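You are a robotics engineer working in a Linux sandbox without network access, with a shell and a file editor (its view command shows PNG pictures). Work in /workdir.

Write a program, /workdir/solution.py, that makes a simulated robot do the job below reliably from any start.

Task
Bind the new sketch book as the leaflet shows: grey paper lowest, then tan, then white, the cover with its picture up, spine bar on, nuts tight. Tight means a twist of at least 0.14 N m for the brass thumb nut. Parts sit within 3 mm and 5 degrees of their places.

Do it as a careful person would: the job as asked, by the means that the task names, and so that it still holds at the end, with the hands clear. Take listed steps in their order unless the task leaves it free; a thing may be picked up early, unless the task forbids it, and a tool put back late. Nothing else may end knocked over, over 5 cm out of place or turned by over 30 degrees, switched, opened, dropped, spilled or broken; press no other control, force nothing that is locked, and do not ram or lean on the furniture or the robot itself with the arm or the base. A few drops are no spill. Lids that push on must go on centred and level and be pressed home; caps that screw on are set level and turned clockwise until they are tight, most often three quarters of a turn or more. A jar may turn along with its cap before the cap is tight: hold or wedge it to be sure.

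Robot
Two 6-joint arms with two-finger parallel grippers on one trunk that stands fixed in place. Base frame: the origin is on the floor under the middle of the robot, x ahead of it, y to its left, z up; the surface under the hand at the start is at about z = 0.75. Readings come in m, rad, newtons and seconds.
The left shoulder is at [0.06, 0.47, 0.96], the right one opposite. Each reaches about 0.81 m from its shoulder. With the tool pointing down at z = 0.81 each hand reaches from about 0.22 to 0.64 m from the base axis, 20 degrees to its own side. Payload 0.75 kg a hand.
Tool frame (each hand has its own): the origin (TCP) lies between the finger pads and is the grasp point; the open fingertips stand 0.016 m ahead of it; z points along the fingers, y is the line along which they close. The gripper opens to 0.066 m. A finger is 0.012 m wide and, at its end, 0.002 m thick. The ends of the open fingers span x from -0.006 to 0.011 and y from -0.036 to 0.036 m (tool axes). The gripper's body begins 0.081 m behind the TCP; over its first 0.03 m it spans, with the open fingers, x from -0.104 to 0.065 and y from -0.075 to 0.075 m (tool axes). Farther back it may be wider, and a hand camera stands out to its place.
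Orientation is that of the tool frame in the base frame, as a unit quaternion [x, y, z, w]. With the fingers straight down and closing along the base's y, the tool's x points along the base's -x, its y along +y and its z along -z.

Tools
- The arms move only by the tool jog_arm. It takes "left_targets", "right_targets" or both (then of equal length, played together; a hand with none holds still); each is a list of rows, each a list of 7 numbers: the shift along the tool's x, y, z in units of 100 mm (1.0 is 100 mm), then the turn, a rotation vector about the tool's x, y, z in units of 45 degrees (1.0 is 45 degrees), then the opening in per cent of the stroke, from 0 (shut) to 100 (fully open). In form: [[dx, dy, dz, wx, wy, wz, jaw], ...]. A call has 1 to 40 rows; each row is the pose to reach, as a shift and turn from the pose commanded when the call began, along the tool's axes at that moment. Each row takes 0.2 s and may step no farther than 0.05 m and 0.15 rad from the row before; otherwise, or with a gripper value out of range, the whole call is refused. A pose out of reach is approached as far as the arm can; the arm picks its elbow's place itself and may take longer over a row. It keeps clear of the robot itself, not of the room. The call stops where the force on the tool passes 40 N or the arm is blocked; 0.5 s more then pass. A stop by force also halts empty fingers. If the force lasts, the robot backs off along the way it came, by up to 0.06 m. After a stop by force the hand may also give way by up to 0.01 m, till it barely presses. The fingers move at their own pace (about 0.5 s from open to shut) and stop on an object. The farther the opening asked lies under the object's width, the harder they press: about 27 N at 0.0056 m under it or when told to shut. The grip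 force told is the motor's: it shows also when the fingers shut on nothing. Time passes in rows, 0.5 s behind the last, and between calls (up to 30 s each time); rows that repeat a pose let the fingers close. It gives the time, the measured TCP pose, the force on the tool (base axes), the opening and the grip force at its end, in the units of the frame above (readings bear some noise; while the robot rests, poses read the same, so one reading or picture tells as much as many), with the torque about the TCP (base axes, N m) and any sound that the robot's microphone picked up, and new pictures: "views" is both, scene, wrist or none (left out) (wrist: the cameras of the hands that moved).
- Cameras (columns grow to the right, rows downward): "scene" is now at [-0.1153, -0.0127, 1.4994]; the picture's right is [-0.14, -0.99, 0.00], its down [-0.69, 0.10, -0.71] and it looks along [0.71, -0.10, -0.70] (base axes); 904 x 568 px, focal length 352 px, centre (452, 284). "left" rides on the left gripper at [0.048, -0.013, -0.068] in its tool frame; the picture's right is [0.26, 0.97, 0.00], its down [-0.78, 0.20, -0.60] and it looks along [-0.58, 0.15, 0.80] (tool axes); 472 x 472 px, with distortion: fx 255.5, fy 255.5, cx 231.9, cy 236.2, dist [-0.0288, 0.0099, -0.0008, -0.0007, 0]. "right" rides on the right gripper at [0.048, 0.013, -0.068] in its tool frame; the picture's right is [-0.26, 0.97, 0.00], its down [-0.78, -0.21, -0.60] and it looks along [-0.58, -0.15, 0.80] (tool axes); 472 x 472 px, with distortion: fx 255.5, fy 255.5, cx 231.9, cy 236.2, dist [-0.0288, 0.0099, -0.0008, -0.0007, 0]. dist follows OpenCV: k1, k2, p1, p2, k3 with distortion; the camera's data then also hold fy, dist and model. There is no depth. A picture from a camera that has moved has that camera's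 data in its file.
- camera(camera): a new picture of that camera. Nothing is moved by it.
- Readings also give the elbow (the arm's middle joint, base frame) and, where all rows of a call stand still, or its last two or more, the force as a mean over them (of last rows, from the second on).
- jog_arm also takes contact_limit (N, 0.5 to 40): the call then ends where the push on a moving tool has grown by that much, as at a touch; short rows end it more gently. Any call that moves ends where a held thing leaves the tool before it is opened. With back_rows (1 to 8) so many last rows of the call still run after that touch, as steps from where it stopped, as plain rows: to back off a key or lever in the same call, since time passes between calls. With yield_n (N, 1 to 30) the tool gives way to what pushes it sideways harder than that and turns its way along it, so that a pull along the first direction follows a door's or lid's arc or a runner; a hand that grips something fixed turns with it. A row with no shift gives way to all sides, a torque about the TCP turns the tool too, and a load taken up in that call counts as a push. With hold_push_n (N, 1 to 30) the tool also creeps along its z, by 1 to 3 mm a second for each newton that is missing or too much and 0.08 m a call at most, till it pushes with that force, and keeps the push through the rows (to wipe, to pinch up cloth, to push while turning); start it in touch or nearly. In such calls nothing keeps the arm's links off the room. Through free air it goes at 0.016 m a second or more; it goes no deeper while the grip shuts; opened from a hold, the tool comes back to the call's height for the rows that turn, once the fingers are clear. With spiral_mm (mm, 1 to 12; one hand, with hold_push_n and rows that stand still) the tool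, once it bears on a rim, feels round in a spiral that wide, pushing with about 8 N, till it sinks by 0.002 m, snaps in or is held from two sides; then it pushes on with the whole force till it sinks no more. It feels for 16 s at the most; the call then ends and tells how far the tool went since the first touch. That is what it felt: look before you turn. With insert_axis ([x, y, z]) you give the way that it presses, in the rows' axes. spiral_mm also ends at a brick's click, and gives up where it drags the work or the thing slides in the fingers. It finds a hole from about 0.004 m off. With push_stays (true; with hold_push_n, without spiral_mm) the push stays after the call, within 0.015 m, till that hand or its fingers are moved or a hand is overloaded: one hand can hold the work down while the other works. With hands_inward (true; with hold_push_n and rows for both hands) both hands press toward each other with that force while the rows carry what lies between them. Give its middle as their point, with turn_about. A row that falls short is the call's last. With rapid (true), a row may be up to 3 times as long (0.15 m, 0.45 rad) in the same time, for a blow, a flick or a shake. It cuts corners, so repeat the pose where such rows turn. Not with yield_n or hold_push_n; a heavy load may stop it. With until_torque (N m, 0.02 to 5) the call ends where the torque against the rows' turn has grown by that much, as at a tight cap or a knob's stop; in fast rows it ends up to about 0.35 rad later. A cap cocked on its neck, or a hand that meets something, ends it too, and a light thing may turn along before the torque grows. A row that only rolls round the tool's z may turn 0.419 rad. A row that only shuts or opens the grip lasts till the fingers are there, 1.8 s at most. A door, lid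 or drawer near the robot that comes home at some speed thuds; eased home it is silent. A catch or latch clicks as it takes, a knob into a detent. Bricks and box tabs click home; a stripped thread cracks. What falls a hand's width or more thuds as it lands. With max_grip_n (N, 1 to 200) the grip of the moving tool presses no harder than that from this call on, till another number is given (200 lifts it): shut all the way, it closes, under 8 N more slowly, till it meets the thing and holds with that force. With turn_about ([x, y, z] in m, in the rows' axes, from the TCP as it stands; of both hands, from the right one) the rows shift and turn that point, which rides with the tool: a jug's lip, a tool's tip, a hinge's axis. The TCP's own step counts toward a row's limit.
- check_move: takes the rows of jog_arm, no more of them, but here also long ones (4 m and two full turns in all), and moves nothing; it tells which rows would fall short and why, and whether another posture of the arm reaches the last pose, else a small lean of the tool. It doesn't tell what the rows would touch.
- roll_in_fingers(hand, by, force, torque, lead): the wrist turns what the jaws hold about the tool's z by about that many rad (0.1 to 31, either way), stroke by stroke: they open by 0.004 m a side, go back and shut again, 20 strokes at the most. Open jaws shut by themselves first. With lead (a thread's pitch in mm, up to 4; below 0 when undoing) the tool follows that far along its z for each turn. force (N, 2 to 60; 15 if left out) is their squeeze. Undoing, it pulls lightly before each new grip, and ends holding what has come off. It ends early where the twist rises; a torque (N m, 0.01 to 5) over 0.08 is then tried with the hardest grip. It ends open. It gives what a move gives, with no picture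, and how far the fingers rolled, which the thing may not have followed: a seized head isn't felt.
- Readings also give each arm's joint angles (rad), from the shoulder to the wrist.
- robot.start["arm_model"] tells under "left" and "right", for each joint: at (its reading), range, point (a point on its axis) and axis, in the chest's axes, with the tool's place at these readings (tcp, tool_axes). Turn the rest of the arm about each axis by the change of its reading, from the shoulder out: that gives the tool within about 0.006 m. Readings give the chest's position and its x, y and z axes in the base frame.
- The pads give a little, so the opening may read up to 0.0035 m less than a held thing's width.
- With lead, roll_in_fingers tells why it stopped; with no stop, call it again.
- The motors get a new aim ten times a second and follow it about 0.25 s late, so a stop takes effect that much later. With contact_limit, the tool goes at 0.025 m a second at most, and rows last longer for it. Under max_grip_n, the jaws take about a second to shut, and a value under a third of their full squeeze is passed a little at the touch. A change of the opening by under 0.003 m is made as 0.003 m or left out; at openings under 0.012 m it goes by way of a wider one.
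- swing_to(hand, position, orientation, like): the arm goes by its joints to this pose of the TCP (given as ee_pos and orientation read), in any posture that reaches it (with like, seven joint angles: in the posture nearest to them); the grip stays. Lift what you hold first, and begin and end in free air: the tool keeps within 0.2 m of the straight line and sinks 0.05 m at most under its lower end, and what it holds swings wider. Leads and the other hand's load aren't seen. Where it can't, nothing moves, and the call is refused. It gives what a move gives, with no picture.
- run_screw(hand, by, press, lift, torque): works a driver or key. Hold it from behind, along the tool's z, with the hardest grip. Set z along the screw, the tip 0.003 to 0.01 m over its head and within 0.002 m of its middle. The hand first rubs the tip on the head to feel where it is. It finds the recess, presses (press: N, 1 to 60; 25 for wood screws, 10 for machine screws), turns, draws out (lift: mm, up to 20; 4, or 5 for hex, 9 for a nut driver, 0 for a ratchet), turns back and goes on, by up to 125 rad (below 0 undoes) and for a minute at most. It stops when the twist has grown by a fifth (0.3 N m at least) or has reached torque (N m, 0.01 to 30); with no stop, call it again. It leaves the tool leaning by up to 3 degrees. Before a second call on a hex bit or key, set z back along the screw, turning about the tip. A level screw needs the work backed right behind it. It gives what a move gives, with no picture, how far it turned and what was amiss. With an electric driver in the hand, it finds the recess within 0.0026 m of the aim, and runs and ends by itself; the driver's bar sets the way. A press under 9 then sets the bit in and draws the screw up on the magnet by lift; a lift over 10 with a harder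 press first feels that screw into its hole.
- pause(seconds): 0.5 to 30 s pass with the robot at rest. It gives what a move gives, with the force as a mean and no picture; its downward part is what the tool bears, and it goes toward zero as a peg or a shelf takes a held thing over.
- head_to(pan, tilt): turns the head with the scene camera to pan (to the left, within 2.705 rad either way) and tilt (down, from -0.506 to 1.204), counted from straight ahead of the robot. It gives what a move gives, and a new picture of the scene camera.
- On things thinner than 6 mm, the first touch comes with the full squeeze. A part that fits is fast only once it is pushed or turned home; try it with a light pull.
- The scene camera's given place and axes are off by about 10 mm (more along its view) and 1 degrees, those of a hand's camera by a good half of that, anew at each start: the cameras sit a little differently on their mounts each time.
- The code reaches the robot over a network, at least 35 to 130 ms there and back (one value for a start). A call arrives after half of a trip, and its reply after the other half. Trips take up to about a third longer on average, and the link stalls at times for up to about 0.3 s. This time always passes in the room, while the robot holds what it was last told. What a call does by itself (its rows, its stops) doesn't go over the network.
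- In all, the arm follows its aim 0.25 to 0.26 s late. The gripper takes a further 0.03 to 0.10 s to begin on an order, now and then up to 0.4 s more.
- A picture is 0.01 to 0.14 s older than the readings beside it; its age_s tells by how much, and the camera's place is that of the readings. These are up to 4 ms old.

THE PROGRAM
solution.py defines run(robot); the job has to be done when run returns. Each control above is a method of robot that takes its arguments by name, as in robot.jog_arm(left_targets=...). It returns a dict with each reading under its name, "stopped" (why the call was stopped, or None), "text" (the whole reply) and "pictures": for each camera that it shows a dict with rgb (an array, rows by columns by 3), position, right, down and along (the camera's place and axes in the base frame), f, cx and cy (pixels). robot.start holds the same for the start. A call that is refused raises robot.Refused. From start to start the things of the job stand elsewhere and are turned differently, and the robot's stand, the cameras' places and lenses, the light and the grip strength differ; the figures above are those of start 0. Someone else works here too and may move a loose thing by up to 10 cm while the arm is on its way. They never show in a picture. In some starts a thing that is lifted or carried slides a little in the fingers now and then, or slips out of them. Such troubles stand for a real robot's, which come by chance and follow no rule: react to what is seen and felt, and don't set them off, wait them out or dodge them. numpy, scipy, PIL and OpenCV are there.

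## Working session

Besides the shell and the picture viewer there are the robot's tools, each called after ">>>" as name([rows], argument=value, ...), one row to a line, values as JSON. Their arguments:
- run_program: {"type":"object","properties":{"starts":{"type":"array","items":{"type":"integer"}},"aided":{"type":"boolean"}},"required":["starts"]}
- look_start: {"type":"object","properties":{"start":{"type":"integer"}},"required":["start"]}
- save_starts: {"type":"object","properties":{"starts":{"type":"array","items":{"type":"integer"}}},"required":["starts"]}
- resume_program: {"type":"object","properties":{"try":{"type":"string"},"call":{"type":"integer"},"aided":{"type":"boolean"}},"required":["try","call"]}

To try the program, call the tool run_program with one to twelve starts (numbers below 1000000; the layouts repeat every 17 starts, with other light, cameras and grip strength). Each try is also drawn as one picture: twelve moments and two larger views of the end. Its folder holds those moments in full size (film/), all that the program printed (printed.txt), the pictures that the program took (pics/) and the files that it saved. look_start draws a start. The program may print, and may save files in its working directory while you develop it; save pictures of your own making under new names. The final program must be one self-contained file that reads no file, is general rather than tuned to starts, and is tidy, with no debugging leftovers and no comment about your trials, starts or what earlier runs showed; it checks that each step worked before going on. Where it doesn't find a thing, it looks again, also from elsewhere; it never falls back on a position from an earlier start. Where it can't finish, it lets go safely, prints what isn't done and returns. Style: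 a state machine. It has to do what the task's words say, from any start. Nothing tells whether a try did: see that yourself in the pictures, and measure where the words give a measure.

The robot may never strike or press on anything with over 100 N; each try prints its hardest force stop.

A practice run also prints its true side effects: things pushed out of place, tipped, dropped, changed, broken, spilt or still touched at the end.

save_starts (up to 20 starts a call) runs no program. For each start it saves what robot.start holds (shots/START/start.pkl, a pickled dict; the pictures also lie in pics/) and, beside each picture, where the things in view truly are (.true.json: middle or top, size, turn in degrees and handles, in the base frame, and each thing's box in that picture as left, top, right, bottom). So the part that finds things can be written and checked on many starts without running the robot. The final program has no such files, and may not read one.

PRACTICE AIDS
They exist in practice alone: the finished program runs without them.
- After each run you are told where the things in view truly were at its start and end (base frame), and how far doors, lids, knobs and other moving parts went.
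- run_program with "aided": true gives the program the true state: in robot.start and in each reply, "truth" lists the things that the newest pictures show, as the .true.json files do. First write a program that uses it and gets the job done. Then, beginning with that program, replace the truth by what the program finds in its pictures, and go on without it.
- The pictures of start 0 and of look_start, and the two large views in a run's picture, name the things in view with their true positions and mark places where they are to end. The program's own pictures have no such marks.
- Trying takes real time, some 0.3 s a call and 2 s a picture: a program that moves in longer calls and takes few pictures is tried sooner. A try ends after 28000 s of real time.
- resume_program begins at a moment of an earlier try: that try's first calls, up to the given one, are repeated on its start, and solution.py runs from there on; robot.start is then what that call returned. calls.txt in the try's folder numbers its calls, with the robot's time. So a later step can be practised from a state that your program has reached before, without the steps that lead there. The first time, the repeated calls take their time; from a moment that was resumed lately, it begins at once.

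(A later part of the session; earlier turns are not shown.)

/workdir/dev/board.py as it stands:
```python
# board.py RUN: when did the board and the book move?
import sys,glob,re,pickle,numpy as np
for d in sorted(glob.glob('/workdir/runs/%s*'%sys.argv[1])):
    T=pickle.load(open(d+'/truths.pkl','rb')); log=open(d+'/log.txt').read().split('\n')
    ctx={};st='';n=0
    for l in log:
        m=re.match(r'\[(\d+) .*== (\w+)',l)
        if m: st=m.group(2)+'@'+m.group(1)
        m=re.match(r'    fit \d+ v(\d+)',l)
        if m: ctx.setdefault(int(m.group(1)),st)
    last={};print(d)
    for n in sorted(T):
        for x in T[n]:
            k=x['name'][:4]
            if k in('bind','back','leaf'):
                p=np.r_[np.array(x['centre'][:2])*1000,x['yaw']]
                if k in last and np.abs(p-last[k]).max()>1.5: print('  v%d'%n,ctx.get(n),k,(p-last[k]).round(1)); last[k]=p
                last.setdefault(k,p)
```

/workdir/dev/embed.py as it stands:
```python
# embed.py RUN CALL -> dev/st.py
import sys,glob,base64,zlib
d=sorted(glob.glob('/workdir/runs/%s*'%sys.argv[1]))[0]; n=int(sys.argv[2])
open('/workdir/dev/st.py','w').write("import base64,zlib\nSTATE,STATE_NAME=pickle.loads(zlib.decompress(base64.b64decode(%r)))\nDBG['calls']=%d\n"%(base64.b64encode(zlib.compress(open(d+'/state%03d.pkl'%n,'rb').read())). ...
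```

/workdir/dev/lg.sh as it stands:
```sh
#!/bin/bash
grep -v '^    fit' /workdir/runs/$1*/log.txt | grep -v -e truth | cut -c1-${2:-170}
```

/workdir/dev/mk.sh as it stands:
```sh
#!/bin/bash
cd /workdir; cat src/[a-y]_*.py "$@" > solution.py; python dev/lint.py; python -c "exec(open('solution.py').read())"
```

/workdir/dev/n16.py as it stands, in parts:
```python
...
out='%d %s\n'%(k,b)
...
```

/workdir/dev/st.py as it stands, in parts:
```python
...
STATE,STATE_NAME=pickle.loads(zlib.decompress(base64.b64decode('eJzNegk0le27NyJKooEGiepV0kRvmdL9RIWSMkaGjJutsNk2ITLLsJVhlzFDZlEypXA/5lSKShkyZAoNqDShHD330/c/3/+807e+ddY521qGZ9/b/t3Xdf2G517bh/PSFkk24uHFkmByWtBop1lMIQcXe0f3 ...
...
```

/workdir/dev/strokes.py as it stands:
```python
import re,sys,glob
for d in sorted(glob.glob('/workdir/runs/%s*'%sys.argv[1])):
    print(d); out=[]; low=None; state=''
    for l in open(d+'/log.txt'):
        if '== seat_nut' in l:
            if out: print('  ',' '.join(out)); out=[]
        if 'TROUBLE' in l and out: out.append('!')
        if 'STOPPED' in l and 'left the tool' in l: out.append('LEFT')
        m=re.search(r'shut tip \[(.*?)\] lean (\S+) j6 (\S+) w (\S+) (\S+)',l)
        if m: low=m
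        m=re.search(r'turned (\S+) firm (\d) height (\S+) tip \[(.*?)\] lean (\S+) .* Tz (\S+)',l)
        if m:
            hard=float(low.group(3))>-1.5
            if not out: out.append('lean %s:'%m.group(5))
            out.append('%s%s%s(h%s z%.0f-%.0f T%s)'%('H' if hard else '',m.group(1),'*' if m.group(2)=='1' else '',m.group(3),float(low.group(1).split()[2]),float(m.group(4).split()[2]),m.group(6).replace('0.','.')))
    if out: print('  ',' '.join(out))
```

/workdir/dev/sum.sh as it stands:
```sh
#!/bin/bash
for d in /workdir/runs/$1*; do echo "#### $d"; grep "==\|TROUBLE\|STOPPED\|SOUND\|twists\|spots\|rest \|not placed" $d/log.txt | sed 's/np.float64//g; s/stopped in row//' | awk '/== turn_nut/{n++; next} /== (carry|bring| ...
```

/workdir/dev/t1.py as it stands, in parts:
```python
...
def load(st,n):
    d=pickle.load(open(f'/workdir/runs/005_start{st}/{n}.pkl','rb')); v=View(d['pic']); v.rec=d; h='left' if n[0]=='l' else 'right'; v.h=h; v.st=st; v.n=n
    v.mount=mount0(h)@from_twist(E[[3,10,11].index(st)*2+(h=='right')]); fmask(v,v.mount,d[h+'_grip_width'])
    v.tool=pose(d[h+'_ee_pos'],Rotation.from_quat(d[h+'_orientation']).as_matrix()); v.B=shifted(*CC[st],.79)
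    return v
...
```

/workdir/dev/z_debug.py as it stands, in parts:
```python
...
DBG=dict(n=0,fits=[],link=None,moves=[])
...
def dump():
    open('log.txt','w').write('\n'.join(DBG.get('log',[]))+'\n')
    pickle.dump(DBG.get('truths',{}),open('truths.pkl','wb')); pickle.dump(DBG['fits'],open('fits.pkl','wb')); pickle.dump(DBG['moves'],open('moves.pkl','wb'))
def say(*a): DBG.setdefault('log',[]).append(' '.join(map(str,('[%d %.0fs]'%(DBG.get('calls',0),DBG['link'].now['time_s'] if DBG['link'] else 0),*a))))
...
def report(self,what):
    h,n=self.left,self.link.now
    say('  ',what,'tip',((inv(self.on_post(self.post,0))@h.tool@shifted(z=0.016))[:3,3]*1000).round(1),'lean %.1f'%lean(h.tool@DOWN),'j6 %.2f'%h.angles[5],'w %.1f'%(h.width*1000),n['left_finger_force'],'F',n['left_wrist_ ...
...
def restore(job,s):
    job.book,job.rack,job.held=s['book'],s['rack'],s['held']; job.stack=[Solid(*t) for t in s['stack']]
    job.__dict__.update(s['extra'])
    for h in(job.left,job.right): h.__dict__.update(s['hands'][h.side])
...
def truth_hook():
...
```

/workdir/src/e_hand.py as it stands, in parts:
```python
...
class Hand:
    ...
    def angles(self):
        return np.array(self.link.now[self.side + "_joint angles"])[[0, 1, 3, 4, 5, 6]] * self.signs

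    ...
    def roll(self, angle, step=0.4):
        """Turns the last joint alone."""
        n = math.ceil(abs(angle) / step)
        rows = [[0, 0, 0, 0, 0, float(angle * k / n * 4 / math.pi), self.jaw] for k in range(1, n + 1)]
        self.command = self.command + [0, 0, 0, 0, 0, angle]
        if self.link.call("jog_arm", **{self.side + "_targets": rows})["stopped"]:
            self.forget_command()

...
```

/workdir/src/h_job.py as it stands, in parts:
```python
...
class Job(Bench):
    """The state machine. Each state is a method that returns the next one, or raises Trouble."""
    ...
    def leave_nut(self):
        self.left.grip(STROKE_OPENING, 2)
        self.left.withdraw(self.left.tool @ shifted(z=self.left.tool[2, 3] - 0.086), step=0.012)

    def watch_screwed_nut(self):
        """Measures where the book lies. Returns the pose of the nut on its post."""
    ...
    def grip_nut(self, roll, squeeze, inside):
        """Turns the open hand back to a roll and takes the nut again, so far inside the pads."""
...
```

```bash
cd /workdir && cat > dev/turns.py <<'E'
# turns.py RUN : per post, each stroke: hand's turn -> nut's true turn
import re,sys,glob,numpy as np
for d in sorted(glob.glob('/workdir/runs/%s*'%sys.argv[1])):
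    print(d); yaw={}; out={}; tot={}; pend=None; post=None; back=None
    for l in open(d+'/log.txt'):
        if 'truth' in l:
            b=re.search(r'back(\[.*?\]) y(\S+)',l) or re.search(r'spin(\[.*?\]) y(\S+)',l)
            if b: back=(eval(b.group(1)),float(b.group(2)))
            if not back: continue
            now={}
            for c,y,t in re.findall(r'bras(\[.*?\]) y(\S+) t(\d+)',l):
                c=eval(c)
                if 0.815<c[2]<0.829 and int(t)<5: now[round((c[0]-back[0][0])/0.047)]=(float(y)-back[1],c[2])
            if pend and post in now and post in yaw:
                dy=(yaw[post]-now[post][0])%360; hand=pend[1]*57.3
                if dy>hand+25: dy-=360
                tot[post]=tot.get(post,0)+dy
                out.setdefault(post,['lean %.0f:'%pend[3]]).append(('%.0f'%dy if pend[0]=='L' and abs(dy-hand)<15 else '%s%.0f>%.0f'%(pend[0],hand,dy))+('(%s)'%pend[2] if pend[0]=='H' else '')+(' =%.0f z%.0f |'%(tot[post],now[post][1]*1000-800) if pend[0]=='H' or dy<250 else ''))
                pend=None
            for k in now: yaw[k]=now[k][0]
        m=re.search(r'nut on post \[\s*(\S+)',l)
        if m: post=round(float(m.group(1))/47)
        m=re.search(r'shut tip .* lean (\S+) j6 (\S+) w (\S+) (\S+)',l)
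        if m: shut=m
        m=re.search(r'turned (\S+) firm',l)
        if m: pend=['H' if float(shut.group(4))>19 else 'L',float(m.group(1)),'',float(shut.group(1))]
        m=re.search(r'twists (\[.*\])',l)
        if m and pend: pend[0]='H'; pend[2]='%.2f'%max(eval(m.group(1)))
    for k in out: print('  post',k,' '.join(out[k]))
E
python dev/turns.py 034; python dev/turns.py 035; python dev/turns.py 028 | cut -c1-420
```

```text
/workdir/runs/034_start13
  post 1 lean 1: 309 310 311 309 303 299 310 H33>11(0.25) =2162 z21 | H8>7(0.25) =2169 z21 |
  post 0 lean 0: L308>288 316 315 311 311 317 299 H15>9(0.26) =2166 z21 | H17>2(0.25) =2168 z21 |
  post -1 lean 0: 307 298 307 310 317 318 303 H28>9(0.30) =2169 z21 | H30>2(0.28) =2171 z21 |
/workdir/runs/034_start2
/workdir/runs/034_start6
  post 1 lean 14: 303 312 315 314 319 311 L309>275 H5>3(0.27) =2152 z21 | H16>14(0.26) =2166 z21 |
  post 0 lean 6: 299 312 318 312 317 313 L308>291 H5>3(0.27) =2165 z21 | H7>3(0.26) =2168 z21 |
  post -1 lean 0: H309>315() =315 z26 | 310 H309>309() =934 z25 | H309>297() =1231 z24 | 308 309 310 H108>108(0.09) =2266 z22 | L288>212 =2478 z21 | H25>7(0.28) =2485 z21 | H25>0(0.27) =2485 z21 |
/workdir/runs/034_start9
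/workdir/runs/035_start14
/workdir/runs/035_start16
  post 1 lean 0: 312 319 312 318 310 309 L308>269 H25>11(0.28) =2160 z21 | H35>10(0.28) =2170 z21 |
  post 0 lean 0: L309>292 307 311 317 318 310 315 H77>53(0.28) =2223 z21 | H38>5(0.26) =2228 z21 |
  post -1 lean 0: 305 312 311 310 317 312 L309>287 H14>13(0.27) =2167 z21 | H12>2(0.28) =2169 z21 |
/workdir/runs/035_start2
  post 1 lean 16: 301 309 320 260 321 318 312 299 H30>17(0.26) =2457 z21 | L243>120 =2577 z21 | L264>23 =2600 z21 | H69>29(0.28) =2629 z21 | H22>0(0.27) =2629 z21 |
  post 0 lean 7: H23>0(0.29) =0 z21 | H25>2(0.27) =2 z21 |
  post -1 lean 0: L303>0 =0 z21 | L309>278 305 307 306 320 310 311 H104>103(0.08) =2240 z22 | L266>195 =2435 z21 | L194>3 =2438 z21 | H18>8(0.27) =2446 z21 | H17>0(0.26) =2446 z21 |
/workdir/runs/035_start9
  post 1 lean 8: L309>292 L309>273 315 310 321 309 294 H100>41(0.27) =2155 z21 | H91>11(0.25) =2166 z21 |
  post 0 lean 0: 303 299 310 314 313 315 L309>291 H58>13(0.25) =2158 z21 | H15>8(0.29) =2166 z21 |
  post -1 lean 0: L309>283 311 310 310 L309>292 308 312 H104>37(0.21) =2163 z21 | L266>0 =2163 z21 | H19>1(0.26) =2164 z21 | H19>0(0.27) =2164 z21 |
/workdir/runs/028_start0
  post 1 lean 14: 166 =166 z26 | H51>42() =208 z26 | 309 166 =683 z25 | H51>62() =745 z25 | 313 85 =1143 z24 | H51>51() =1194 z24 | 314 317 311 34 =2170 z21 | H51>49() =2219 z21 | H51>16() =2235 z21 | H50>37() =2272 z21 | H50>5() =2277 z21 | H50>2() =2279 z21 | H51>1() =2280 z21 | H51>0() =2280 z21 | H50>5() =2285 z21 | H50>22() =2307 z21 | L64>32 =2339 z21 | H51>0() =2339 z21 | L68>7 =2346 z21 | H50>15() =2361 z21 |
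  post 0 lean 7: 294 315 32 =641 z25 | H51>61() =702 z25 | 182 =884 z24 | H51>45() =929 z24 | 65 =994 z24 | H52>51() =1045 z24 | 311 L309>289 107 =1752 z22 | H51>49() =1801 z22 | L69>52 =1853 z22 | H52>60() =1913 z22 | 312 H51>11() =2236 z21 | H50>41() =2277 z21 | H51>1() =2278 z21 | H50>47() =2325 z21 | H14>0() =2325 z21 | H15>-1() =2324 z21 |
  post -1 lean 0: 308 315 316 315 314 271 H51>50() =1889 z22 | 292 H51>51() =2232 z21 | H51>45() =2277 z21 | H51>21() =2298 z21 | H18>1() =2299 z21 | H51>39() =2338 z21 | H6>0() =2338 z21 | H6>0() =2338 z21 |
/workdir/runs/028_start13
  post 1 lean 0: L308>292 309 320 311 309 310 L309>282 H25>24() =2157 z21 | H27>2() =2159 z21 |
  post 0 lean 0: L309>285 315 221 =821 z24 | H52>55() =876 z24 | 308 316 11 =1511 z23 | H51>40() =1551 z23 | 310 306 H13>13() =2180 z21 | H10>0() =2180 z21 |
/workdir/runs/028_start14
  post 1 lean 0: L309>289 314 310 312 316 290 H51>46() =1877 z22 | 273 H28>6() =2156 z21 | H51>29() =2185 z21 | H7>0() =2185 z21 | H8>0() =2185 z21 |
  post 0 lean 0: 305 300 314 74 =993 z24 | H51>52() =1045 z24 | 323 311 313 172 =2164 z21 | H19>19() =2183 z21 | H7>0() =2183 z21 |
  post -1 lean 0: 310 L308>292 309 310 316 316 302 H37>14() =2169 z21 | H2>4() =2173 z21 |
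/workdir/runs/028_start2
/workdir/runs/028_start4
  post 1 lean 4: L309>292 314 315 316 53 =1290 z23 | H51>44() =1334 z23 | 156 =1490 z23 | H52>62() =1552 z23 | 100 =1652 z23 | H51>43() =1695 z22 | 306 160 =2161 z21 | H51>27() =2188 z21 | H7>0() =2188 z21 | H7>0() =2188 z21 |
  post 0 lean 0: 309 298 308 310 322 284 211 =2042 z22 | H51>52() =2094 z22 | L83>67 =2161 z21 | H10>9() =2170 z21 | H12>5() =2175 z21 |
  post -1 lean 0: 303 315 309 310 312 309 294 H35>21() =2173 z21 | H28>1() =2174 z21 |
/workdir/runs/028_start6
  post 1 lean 14: H172>153() =153 z26 | H47>45() =198 z26 | H51>51() =249 z26 | 8 =257 z26 | H51>44() =301 z26 | 22 =323 z25 | H36>41() =364 z25 | H49>58() =422 z25 |
/workdir/runs/028_start9
  post 1 lean 6: L309>292 311 316 314 314 314 314 H50>1() =2176 z21 | H50>0() =2176 z21 | H50>1() =2177 z21 | H51>16() =2193 z21 | H51>12() =2205 z21 | H51>16() =2221 z21 | H51>34() =2255 z21 | H50>14() =2269 z21 | H50>41() =2310 z21 | H48>4() =2314 z21 |
  post 0 lean 0: 307 316 314 311 317 312 309 H51>1() =2187 z21 | H52>17() =2204 z21 | H7>0() =2204 z21 | H8>0() =2204 z21 |
```

```bash
cd /workdir && grep -h SOUND runs/*/log.txt | sort | uniq -c | head; grep -l -i "thud\|click\|crack" runs/*/*.txt | head; cat > dev/x5.py <<'E'
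def run(robot):
    job=Job(robot); DBG['link']=job.link; restore(job,STATE); truth_hook()
    try:
        hand=job.left
        for mid in MIDS:
            job.grip_nut(mid-0.5,0.0073,0.003)
            tw_=[];ws=[];zs=[]
            for i in range(12):
                hand.roll(0.1); tw_.append(round(hand.twist,2)); ws.append(round(hand.width*1000,1)); zs.append(round(hand.angles[5],2))
            report(job,'turned %.2f firm 0 height 59'%(hand.angles[5]-mid+0.5))
            say('   twists',tw_); say('   widths',ws); say('   j6',zs)
            job.leave_nut()
        job.watch_screwed_nut()
        print(job.link.now['text'])
    finally: dump()
E
python dev/embed.py 035_start2 260; echo "MIDS=[1.57,-1.57,1.57,1.57,-1.57,0,1.57]" >> dev/st.py; dev/mk.sh dev/z_debug.py dev/st.py dev/x5.py
```

```text
      1 [31 48s]    SOUND ['heard: thud, thud']
      1 [38 50s]    SOUND ['heard: thud']
runs/028_start2/log.txt
runs/029_start2/log.txt
```

>>> resume_program(try="035_start2", call=260, aided=true)

```text
start 2: the program crashed; ended at 450 s after 87 calls; force stops 0; side effects: sb nut2 is still touched; picture: runs/036_start2/film.png
truly, at the start (base frame, m): back cover with posts middle [0.525, 0.005, 0.804], turned -90.0 degrees; grey paper block middle [0.515, -0.245, 0.86], turned 165.0 degrees; tan paper block middle [0.515, -0.335, 0.86], turned 140.0 degrees; white paper block middle [0.515, -0.2, 0.86], turned 149.0 degrees; front cover with daisies middle [0.515, -0.288, 0.863], turned 90.0 degrees; spine bar middle [0.515, 0.18, 0.776], turned -90.0 degrees; brass thumb nut middle [0.56, 0.352, 0.756], turned 87.0 degrees; brass thumb nut middle [0.664, 0.227, 0.769], turned 48.0 degrees; brass thumb nut middle [0.408, 0.152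, 0.769], turned 110.0 degrees; binding drawing board middle [0.615, -0.03, 0.773], turned -90.0 degrees; daisy card set middle [0.64, -0.707, 0.759], turned -93.0 degrees
truly, at the end (base frame, m): back cover with posts middle [0.537, -0.006, 0.805], turned -91.0 degrees; grey paper block middle [0.536, -0.004, 0.792], turned -91.0 degrees; tan paper block middle [0.537, -0.004, 0.797], turned -91.0 degrees; front cover with daisies middle [0.536, -0.006, 0.806], turned -91.0 degrees; spine bar middle [0.538, 0.076, 0.811], turned -91.0 degrees; brass thumb nut middle [0.56, 0.352, 0.756], turned 87.0 degrees; brass thumb nut middle [0.679, 0.221, 0.769], turned 47.0 degrees; brass thumb nut middle [0.586, 0.074, 0.821], turned 178.0 degrees; binding drawing board middle [0.626, -0.035, 0.773], turned -91.0 degrees; leaflet middle [0.782, -0.038, 0.895], turned -91.0 degrees; daisy card set middle [0.64, -0.707, 0.759], turned -93.0 degrees; red paint tin middle [0.74, -0.707, 0.76], turned -87.0 degrees
Traceback (most recent call last):
  File "solution.py", line 1890, in run
    job.grip_nut(mid-0.5,0.0073,0.003)
    ~~~~~~~~~~~~^^^^^^^^^^^^^^^^^^^^^^
  File "solution.py", line 1708, in grip_nut
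    raise Trouble("the nut on the post isn't between the fingers")
<run_path>.Trouble: the nut on the post isn't between the fingers
```

```bash
cd /workdir && dev/lg.sh 036 170 | grep -v "post \[\|low tip" | sed 's/np.float64//g; s/[()]//g'; python dev/turns.py 036; python dev/board.py 036
```

```text
[262 361s] book [-0.9 1.9 0.0 | 0.0 -0.0 -0.3] 0.89
[265 365s]    shut tip [ 0.4 -8.1 60.1] lean 16.1 j6 1.07 w 20.1 32.3 F [-8.2, 6.1, 2.1] Tz 0.00
[277 375s]    turned 1.19 firm 0 height 59 tip [ -4.1 -12.   55.3] lean 15.7 j6 2.26 w 15.3 12.0 F [2.8, -5.3, 8.6] Tz 0.10
[277 375s]    twists [0.22, 0.21, 0.25, 0.23, 0.21, 0.18, 0.14, 0.21, np.f
[277 375s]    widths [20.1, 20.1, 20.1, 20.1, 20.1, 19.7, 19.0, 18.7, 19.0, 18.0, 17.3, 15.3]
[277 375s]    j6 [1.15, 1.26, 1.35, 1.45, 1.56, 1.65, 1.76, 1.85, np.float
[281 381s] book [-0.9 2.1 0.0 | 0.0 -0.0 -0.3] 0.54
[285 386s]    shut tip [ 2.4 -0.3 59.1] lean 18.5 j6 -2.04 w 19.7 32.8 F [0.1, -0.2, 3.3] Tz 0.04
[290 390s]    STOPPED jog_arm stopped in row 1 left hand: the held thing left the tool; the commanded pose is now the measured one
[297 396s]    turned 1.22 firm 0 height 59 tip [ 3.  -0.7 65.8] lean 18.6 j6 -0.85 w 12.9 0.3 F [0.1, 0.5, 0.5] Tz 0.02
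[297 396s]    twists [0.22, 0.31, 0.29, 0.2, 0.04, 0.05, 0.02, 0.04, np.fl
[297 396s]    widths [19.7, 19.7, 20.1, 20.1, 13.3, 13.3, 13.3, 13.3, 12.9, 12.9, 12.9, 12.9]
[297 396s]    j6 [-1.96, -1.87, -1.77, -1.66, -1.55, -1.46, -1.36, -1.26, 
[301 400s] book [-0.9 -0.6 0.0 | 0.0 -0.0 -0.3] 0.84
[305 405s]    shut tip [ 2.2 -3.5 58.3] lean 19.1 j6 1.06 w 20.1 32.9 F [7.2, -5.5, 8.5] Tz -0.05
[314 412s]    STOPPED jog_arm stopped in row 1 left hand: the held thing left the tool; the commanded pose is now the measured one
[317 415s]    turned 1.09 firm 0 height 59 tip [-0.2 -3.8 62.1] lean 18.6 j6 2.16 w 11.2 3.2 F [-2.9, 2.8, 1.6] Tz 0.07
[317 415s]    twists [0.06, 0.23, 0.28, 0.25, 0.21, 0.18, 0.15, 0.07, np.f
[317 415s]    widths [19.7, 19.7, 19.7, 19.7, 20.1, 20.1, 19.4, 18.7, 12.2, 11.2, 11.6, 11.2]
[317 415s]    j6 [1.15, 1.24, 1.34, 1.44, 1.54, 1.64, 1.75, 1.85, np.float
[321 418s] book [-0.9 -4.9 0.0 | 0.0 -0.0 -0.3] 0.88
[327 425s]    shut tip [ 1.  -6.7 60.8] lean 21.2 j6 1.10 w 19.7 32.0 F [-4.1, 1.0, -0.9] Tz -0.01
[328 426s]    STOPPED jog_arm stopped in row 1 left hand: the held thing left the tool; the commanded pose is now the measured one
[339 436s]    turned 1.22 firm 0 height 59 tip [ 1.  -4.4 64. ] lean 20.8 j6 2.29 w 13.6 0.2 F [0.2, 0.5, 0.5] Tz 0.03
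[339 436s]    twists [0.03, 0.02, 0.01, -0.02, -0.02, 0.0, 0.02, 0.05, np.
[339 436s]    widths [11.6, 13.6, 13.6, 13.6, 13.6, 13.6, 13.9, 13.6, 13.6, 13.9, 13.9, 13.6]
[339 436s]    j6 [1.2, 1.29, 1.39, 1.49, 1.59, 1.69, 1.79, 1.88, np.float6
[344 445s] book [-0.9 -4.2 0.0 | 0.0 -0.0 -0.3] 0.54
[347 450s]    STOPPED jog_arm stopped in row 2 left hand: the held thing left the tool; the commanded pose is now the measured one
/workdir/runs/036_start2
  post 1 lean 16: H68>9(0.26) =9 z21 | H70>14(0.31) =23 z21 | H62>5(0.28) =28 z21 | H70>0(0.05) =28 z21 |
/workdir/runs/036_start2
  v2  back [ 8. -4.  0.]
  v2  bind [ 7. -4. -1.]
  v2  leaf [ 8. -6. -1.]
  v3  back [ 2. -3. -1.]
  v3  bind [ 2. -1.  0.]
  v3  leaf [ 1. -2.  0.]
  v4  back [ 1. -5.  0.]
  v4  leaf [ 2. -1.  0.]
```

```bash
cd /workdir; python dev/strokes.py 028_start0 | cut -c1-900; python dev/strokes.py 028_start6 | cut -c1-600;  python dev/strokes.py 028_start4 | head -2 | cut -c1-600; python - <<'E'
import pickle
T=pickle.load(open('/workdir/runs/035_start2/truths.pkl','rb'))
k=sorted(T)[-3]; print([x for x in T[k] if x['name'].startswith('bras')][0])
E
grep -h "nut-post\|== seat_nut\|== turn_nut" runs/035_start2/log.txt runs/034_start6/log.txt runs/035_start16/log.txt | uniq | awk '/seat_nut/{print ""; n=0} /turn_nut/{next} {printf "%s ; ", $0}' | cut -c1-420
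```

```text
/workdir/runs/028_start0
   lean 14.4: 3.15*(h63.8 z58-57 T-.02) H0.89(h63.7 z63-58 T.00) 5.39(h63.0 z59-56 T.05) 2.77*(h62.6 z56-57 T-.00) H0.89(h62.4 z59-57 T.02) 5.38(h61.7 z58-55 T.05) 1.36*(h61.5 z55-56 T-.06) H0.89(h61.3 z58-56 T.08) 5.39(h60.6 z59-56 T.05) 5.39(h59.8 z58-55 T.07) 5.39(h59.0 z56-55 T.07) 0.52*(h59.0 z55-56 T-.11) H0.89(h59.0 z57-57 T.17) H0.89(h59.0 z57-57 T.13) H0.88(h59.0 z58-56 T.17) H0.88(h59.0 z58-54 T.16) H0.88(h59.0 z58-54 T.19) H0.89(h59.0 z59-55 T.12) H0.89(h59.0 z58-54 T.21) H0.88(h59.0 z56-55 T.13) H0.88(h59.0 z58-56 T.18) ! 1.11*(h59.0 z57-55 T-.04) H0.89(h59.0 z60-58 T.09) ! 1.18*(h59.0 z58-56 T-.12) H0.88(h59.0 z58-57 T.22) ! LEFT 1.50(h59.0 z59-57 T-.06) H0.87(h59.0 z61-59 T.26) H0.88(h59.0 z59-57 T.28) H0.89(h59.0 z59-56 T.17) H0.88(h59.0 z59-58 T.19) ! LEFT 3.49(h59.0 z60-57 T.01) H0.89(h59.0 z58-57 T.14) H0.65*(h59.0 z58-58 T-.04) ! 1.40*(h59.0 z58-57 T-.04) ! 2.90*(h59.0
   lean 6.0: 5.38(h63.3 z59-54 T.03) 5.40(h62.5 z56-54 T.03) 0.46*(h62.4 z56-56 T-.03) H0.89(h62.3 z56-55 T.07) 3.15*(h61.8 z57-55 T-.07) H0.89(h61.7 z55-53 T.05) 1.13*(h61.5 z58-54 T-.02) H0.90(h61.4 z55-55 T.01) ! ! 5.39(h60.7 z56-54 T.02) ! 5.39(h60.0 z57-55 T.00) 1.85*(h59.7 z53-54 T-.06) H0.89(h59.6 z61-60 T.05) 1.20*(h59.4 z55-56 T-.07) H0.90(h59.3 z59-57 T.03) 5.39(h59.0 z59-54 T.00) H0.89(h59.0 z60-55 T.10) H0.88(h59.0 z56-55 T.14) H0.89(h59.0 z59-54 T.11) H0.88(h59.0 z55-55 T.16) H0.24*(h59.0 z61-59 T-.03) H0.27*(h59.0 z55-54 T.03)
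   lean 0.4: 5.38(h63.5 z54-53 T.05) 5.39(h62.7 z56-55 T.00) 5.40(h61.9 z55-53 T.06) 5.39(h61.1 z57-56 T-.01) 5.39(h60.4 z55-54 T.07) 4.63*(h59.7 z55-54 T-.07) H0.89(h59.6 z55-55 T.04) 5.17*(h59.0 z55-54 T-.05) H0.89(h59.0 z54-53 T.16) H0.89(h59.0 z53-53 T.10) H0.89(h59.0 z56-54 T.17) H0.32*(h59.0 z56-56 T-.02) H0.89(h59.0 z53-52 T.13) H0.10*(h59.0 z55-54 T-.09) H0.11*(h59.0 z56-56 T-.12)
/workdir/runs/028_start6
   lean 13.8: 3.01*(h63.9 z59-56 T.02) H0.82*(h63.8 z58-57 T-.05) H0.89(h63.6 z59-58 T.12) 0.19*(h63.6 z56-56 T-.03) H0.89(h63.5 z58-57 T.14) 0.29*(h63.4 z58-57 T-.02) H0.63*(h63.3 z56-56 T-.09) H0.86*(h63.2 z58-56 T-.07)
/workdir/runs/028_start4
   lean 3.4: 5.39(h63.5 z57-53 T.03) 5.39(h62.8 z56-52 T.04) 5.39(h62.0 z53-54 T.05) 5.39(h61.2 z52-53 T.04) 0.88*(h61.1 z53-53 T-.11) H0.89(h61.0 z53-54 T.08) 2.76*(h60.6 z55-52 T-.09) H0.90(h60.4 z57-55 T.04) ! 1.72*(h60.4 z55-56 T-.03) H0.89(h60.3 z59-58 T.07) 5.39(h59.5 z53-50 T.05) 2.77*(h59.1 z55-54 T-.12) H0.89(h59.0 z55-55 T.07) H0.12*(h59.0 z56-56 T-.09) H0.13*(h59.0 z58-57 T-.09)
{'name': 'brass thumb nut', 'centre': [0.478, 0.088, 0.821], 'size': [0.021, 0.021, 0.012], 'yaw': -117.0, 'tilt': 0, 'foot_top_z': [0.815, 0.828]}

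[178 237s] == seat_nut ; [181 238s] nut-post [1.6 1.2 8.6] aim 8.0 [-1.4, 1.1, 1.7] ; [183 240s] nut-post [0.9 1.6 7.5] aim 8.0 [13.9, -10.1, -1.6] ; [185 241s] nut-post [-1.1  1.7  8.2] aim 8.0 [15.4, -10.4, -0.7] ; [187 242s] nut-post [ 0.8  0.5 15.1] aim 8.0 [-8.0, 6.6, 0.2] ; [189 244s] nut-post [ 1.7 -0.9  1.6] aim -2.0 [-10.1, 7.7, 6.3] ; [191 245s] nut-post [ 0.3 -1.4  1. ] aim -2.0 [5.6, -2.9, -2.7] ; 
[372 520s] == seat_nut ; [375 522s] nut-post [-0.8 -0.9  8.3] aim 8.0 [2.0, -2.0, 2.4] ; [377 523s] nut-post [-1.6  0.2  0.7] aim -2.0 [0.4, -1.8, 11.1] ; 
[488 702s] == seat_nut ; [491 703s] nut-post [-0.7  1.6  7.8] aim 8.0 [-7.4, 5.9, 0.7] ; [493 704s] nut-post [-0.2  1.2  6.5] aim 8.0 [-7.6, 7.1, 0.7] ; [495 706s] nut-post [1.  0.3 1.2] aim -2.0 [-0.1, 0.6, 11.7] ; 
[592 863s] == seat_nut ; [595 865s] nut-post [0.4 0.1 8.8] aim 8.0 [1.6, -1.0, 2.7] ; [597 866s] nut-post [ 0.1  0.3 -0.6] aim -2.0 [4.9, -3.1, 13.1] ; 
[189 258s] == seat_nut ; [192 260s] nut-post [-0.6  0.2  8.2] aim 8.0 [3.4, -3.4, 1.9] ; [194 261s] nut-post [-1.6 -0.  -0.9] aim -2.0 [4.6, -3.4, 10.3] ; 
[294 420s] == seat_nut ; [297 422s] nut-post [ 1.3  0.6 10.1] aim 8.0 [1.0, -2.6, 2.5] ; [299 423s] nut-post [-1.2 -0.7  1. ] aim -2.0 [1.3, -1.6, 7.4] ; 
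[393 580s] == seat_nut ; [396 581s] nut-post [ 1.3 -0.7 10. ] aim 8.0 [-7.2, 12.1, -0.4] ; [398 583s] nut-post [ 1.1 -1.5  3.2] aim -2.0 [5.3, -6.4, 10.6] ; [400 584s] nut-post [-2.1  2.1  4.4] aim 8.0 [8.5, -13.5, -2.0] ; [402 585s] nut-post [-0.7  0.2  9.2] aim 8.0 [-7.2, 9.4, -0.1] ; [404 586s] nut-post [-0.1  0.   0.2] aim -2.0 [5.4, -8.6, 12.3] ; 
[168 229s] == seat_nut ; [171 231s] nut-post [-0.5  1.7  5.1] aim 8.0 [-7.7, 7.1, 0.3] ; [173 232s] nut-post [0.3 0.5 4.1] aim 8.0 [8.6, -7.9, -2.0] ; [175 233s] nut-post [0.  0.2 1.9] aim -2.0 [13.4, -11.9, -1.8] ; [177 234s] nut-post [ 0.9 -1.  -1.3] aim -2.0 [-13.5, 13.3, 0.7] ; 
[279 391s] == seat_nut ; [282 392s] nut-post [ 1.5 -0.8 10.1] aim 8.0 [1.9, -2.5, 2.5] ; [284 394s] nut-post [-0.2 -0.1  7.3] aim 8.0 [7.1, -6.0, -1.4] ; [286 395s] nut-post [0.3 0.1 0.3] aim -2.0 [-2.2, 3.8, 6.9] ; 
[397 563s] == seat_nut ; [400 565s] nut-post [-0.3  0.1  8.4] aim 8.0 [2.3, -1.9, 3.1] ; [402 566s] nut-post [-1.2 -0.1  1.6] aim -2.0 [-1.0, -0.1, 9.7] ; [404 567s] nut-post [-0.7 -0.5  1.3] aim -2.0 [-8.9, 9.8, 7.6] ; 
```

```bash
cd /workdir && grep -n -B7 "\[476 682s\] rest" runs/035_start2/log.txt | cut -c1-100 | head -3; awk '/\[469 668s\] == study_nut/{f=1} /== turn_nut/{if(f)exit} f&&/^    fit/{print $3}' runs/035_start2/log.txt | uniq | tr '\n' ' '; echo; for r in 035_start2:689 035_start9:1249; do d=${r%:*}; c=${r#*:}; grep -B12 "^\[$c .*on posts" runs/$d/log.txt | grep -v truth | cut -c1-120; done; grep -B8 "TROUBLE a nut isn't where" runs/035_start9/log.txt | cut -c1-220
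```

```text
853-    fit 444 v114 l 2 solids share 0.55 n 103 cost 3.2 moved [0.6 0.8 -1.6 | 11.3 0.0 -1.0]
854-    fit 445 v113 l 2 solids share 0.40 n 68 cost 1.8 moved [0.1 -0.5 -2.3 | -5.4 0.0 0.5]
855-    fit 446 v114 l 2 solids share 0.48 n 88 cost 0.7 moved [0.3 -0.1 -0.9 | 4.4 -0.0 -0.4]
v113 v114 v113 v114 v113 v114 v113 v114 v113 v114 v113 v114 v113 v114 v113 v114 v113 v114 v113 v114 v113 v114 v113 v114 v113 v114 v113 v114 v113 v114 v113 v114 v113 v114 v113 v114 v113 v114 v113 v114 v113 v114 v113 v114 v113 v114 v113 v114 v113 v114 v113 v114 v113 v114 v115 v116 v117 v118 v119 v120 v121 
[685 997s] == check_posts
    fit 664 v161 l 14 solids share 0.59 n 195 cost 1.2 moved [-0.2 0.3 0.4 | 0.0 0.1 -0.2]
    fit 665 v161 l 7 solids share 0.59 n 169 cost 2.1 moved [1.7 -0.8 0.0 | -0.0 0.0 0.5]
    fit 666 v161 l 7 solids share 0.59 n 168 cost 1.9 moved [1.6 -0.8 -0.0 | -0.0 -0.0 0.5]
[689 1001s] book [-0.3 0.2 0.0 | 0.0 -0.0 -0.6] 0.59
    fit 667 v161 l 2 solids share 0.76 n 37 cost 1.4 moved [0.1 0.2 -2.3 | 0.0 0.0 0.0]
[689 1001s]   post [0.1 0.2 -2.3 | 0.0 0.0 -0.0] 0.76 0.026
    fit 668 v161 l 2 solids share 0.71 n 118 cost 1.7 moved [-0.1 0.0 -2.6 | 0.0 0.0 0.0]
[689 1001s]   post [-0.1 0.0 -2.6 | 0.0 0.0 -0.0] 0.71 0.214
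    fit 669 v161 l 2 solids share 0.77 n 117 cost 1.7 moved [0.1 0.1 -2.6 | 0.0 0.0 0.0]
[689 1001s]   post [0.1 0.1 -2.6 | 0.0 0.0 -0.0] 0.77 0.205
[689 1001s] on posts {0.0: 0.059, 0.047: 0.059} {0.047: np.int64(1), 0.0: np.int64(1), -0.047: np.int64(0)} {0.047: 2, 0
[1243 1935s]    twists [0.0, 0.04, 0.05, 0.08, 0.1, 0.09, 0.08, 0.1, 0.15, 0.18, 0.15, 0.17, 0.21, 0.18, 0.17, 0.2, 0.18
[1245 1937s] == check_posts
    fit 2315 v313 l 14 solids share 0.59 n 252 cost 2.3 moved [-0.5 -0.4 -1.2 | -0.1 0.0 0.1]
    fit 2316 v313 l 7 solids share 0.67 n 165 cost 1.0 moved [-0.7 -0.1 0.0 | -0.0 -0.0 -0.5]
[1249 1941s] book [-0.5 1.0 0.0 | -0.0 0.0 -0.6] 0.67
    fit 2317 v313 l 2 solids share 0.00 n 0 cost 0.0 moved [-0.0 0.0 0.0 | 0.0 0.0 -0.0]
[1249 1941s]   post [0.0 -0.0 0.0 | 0.0 0.0 0.0] 0.0 0.003
    fit 2318 v313 l 2 solids share 0.75 n 121 cost 1.9 moved [0.2 0.3 -2.6 | 0.0 0.0 -0.0]
[1249 1941s]   post [0.2 0.3 -2.6 | 0.0 0.0 0.0] 0.75 0.192
    fit 2319 v313 l 2 solids share 0.67 n 102 cost 1.7 moved [-0.2 -0.1 -2.5 | 0.0 0.0 -0.0]
[1249 1941s]   post [-0.2 -0.1 -2.5 | 0.0 0.0 0.0] 0.67 0.179
[1249 1941s] on posts {0.0: 0.059, 0.047: 0.059} {0.047: np.int64(1), 0.0: np.int64(1), -0.047: np.int64(0)} {0.047: 1, 
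[165 216s]      truth back[0.425, -0.051, 0.804] y-90.0 t0 spin[0.424, 0.031, 0.811] y-90.0 t0 bras[0.519, 0.258, 0.769] y148.0 t0 bras[0.529, 0.031, 0.769] y-48.0 t0 bras[0.335, 0.058, 0.769] y4.0 t0
    fit 161 v64 l 11 solids share 0.88 n 241 cost 4.9 moved [2.2 0.4 0.3 | -0.1 0.4 0.2]
[167 218s]      truth back[0.425, -0.051, 0.804] y-90.0 t0 spin[0.424, 0.031, 0.811] y-90.0 t0 bras[0.519, 0.258, 0.769] y148.0 t0 bras[0.529, 0.031, 0.769] y-48.0 t0 bras[0.335, 0.058, 0.769] y4.0 t0
    fit 162 v65 l 11 solids share 0.68 n 208 cost 0.6 moved [-0.2 0.7 0.3 | -0.1 -0.1 -0.0]
[167 218s] spots [[-0.089, 0.102, 0.007], [0.095, 0.303, 0.007], [0.1, 0.075, 0.007]]
[167 218s] == study_nut
[170 227s]      truth back[0.425, -0.051, 0.804] y-90.0 t0 spin[0.424, 0.031, 0.811] y-90.0 t0 bras[0.519, 0.258, 0.769] y148.0 t0 bras[0.529, 0.031, 0.769] y-48.0 t0 bras[0.335, 0.058, 0.769] y4.0 t0
    fit 163 v66 l 11 solids share 0.58 n 168 cost 2.2 moved [0.7 -0.8 -1.6 | 0.1 -0.0 0.1]
[170 227s] TROUBLE a nut isn't where it was seen
```

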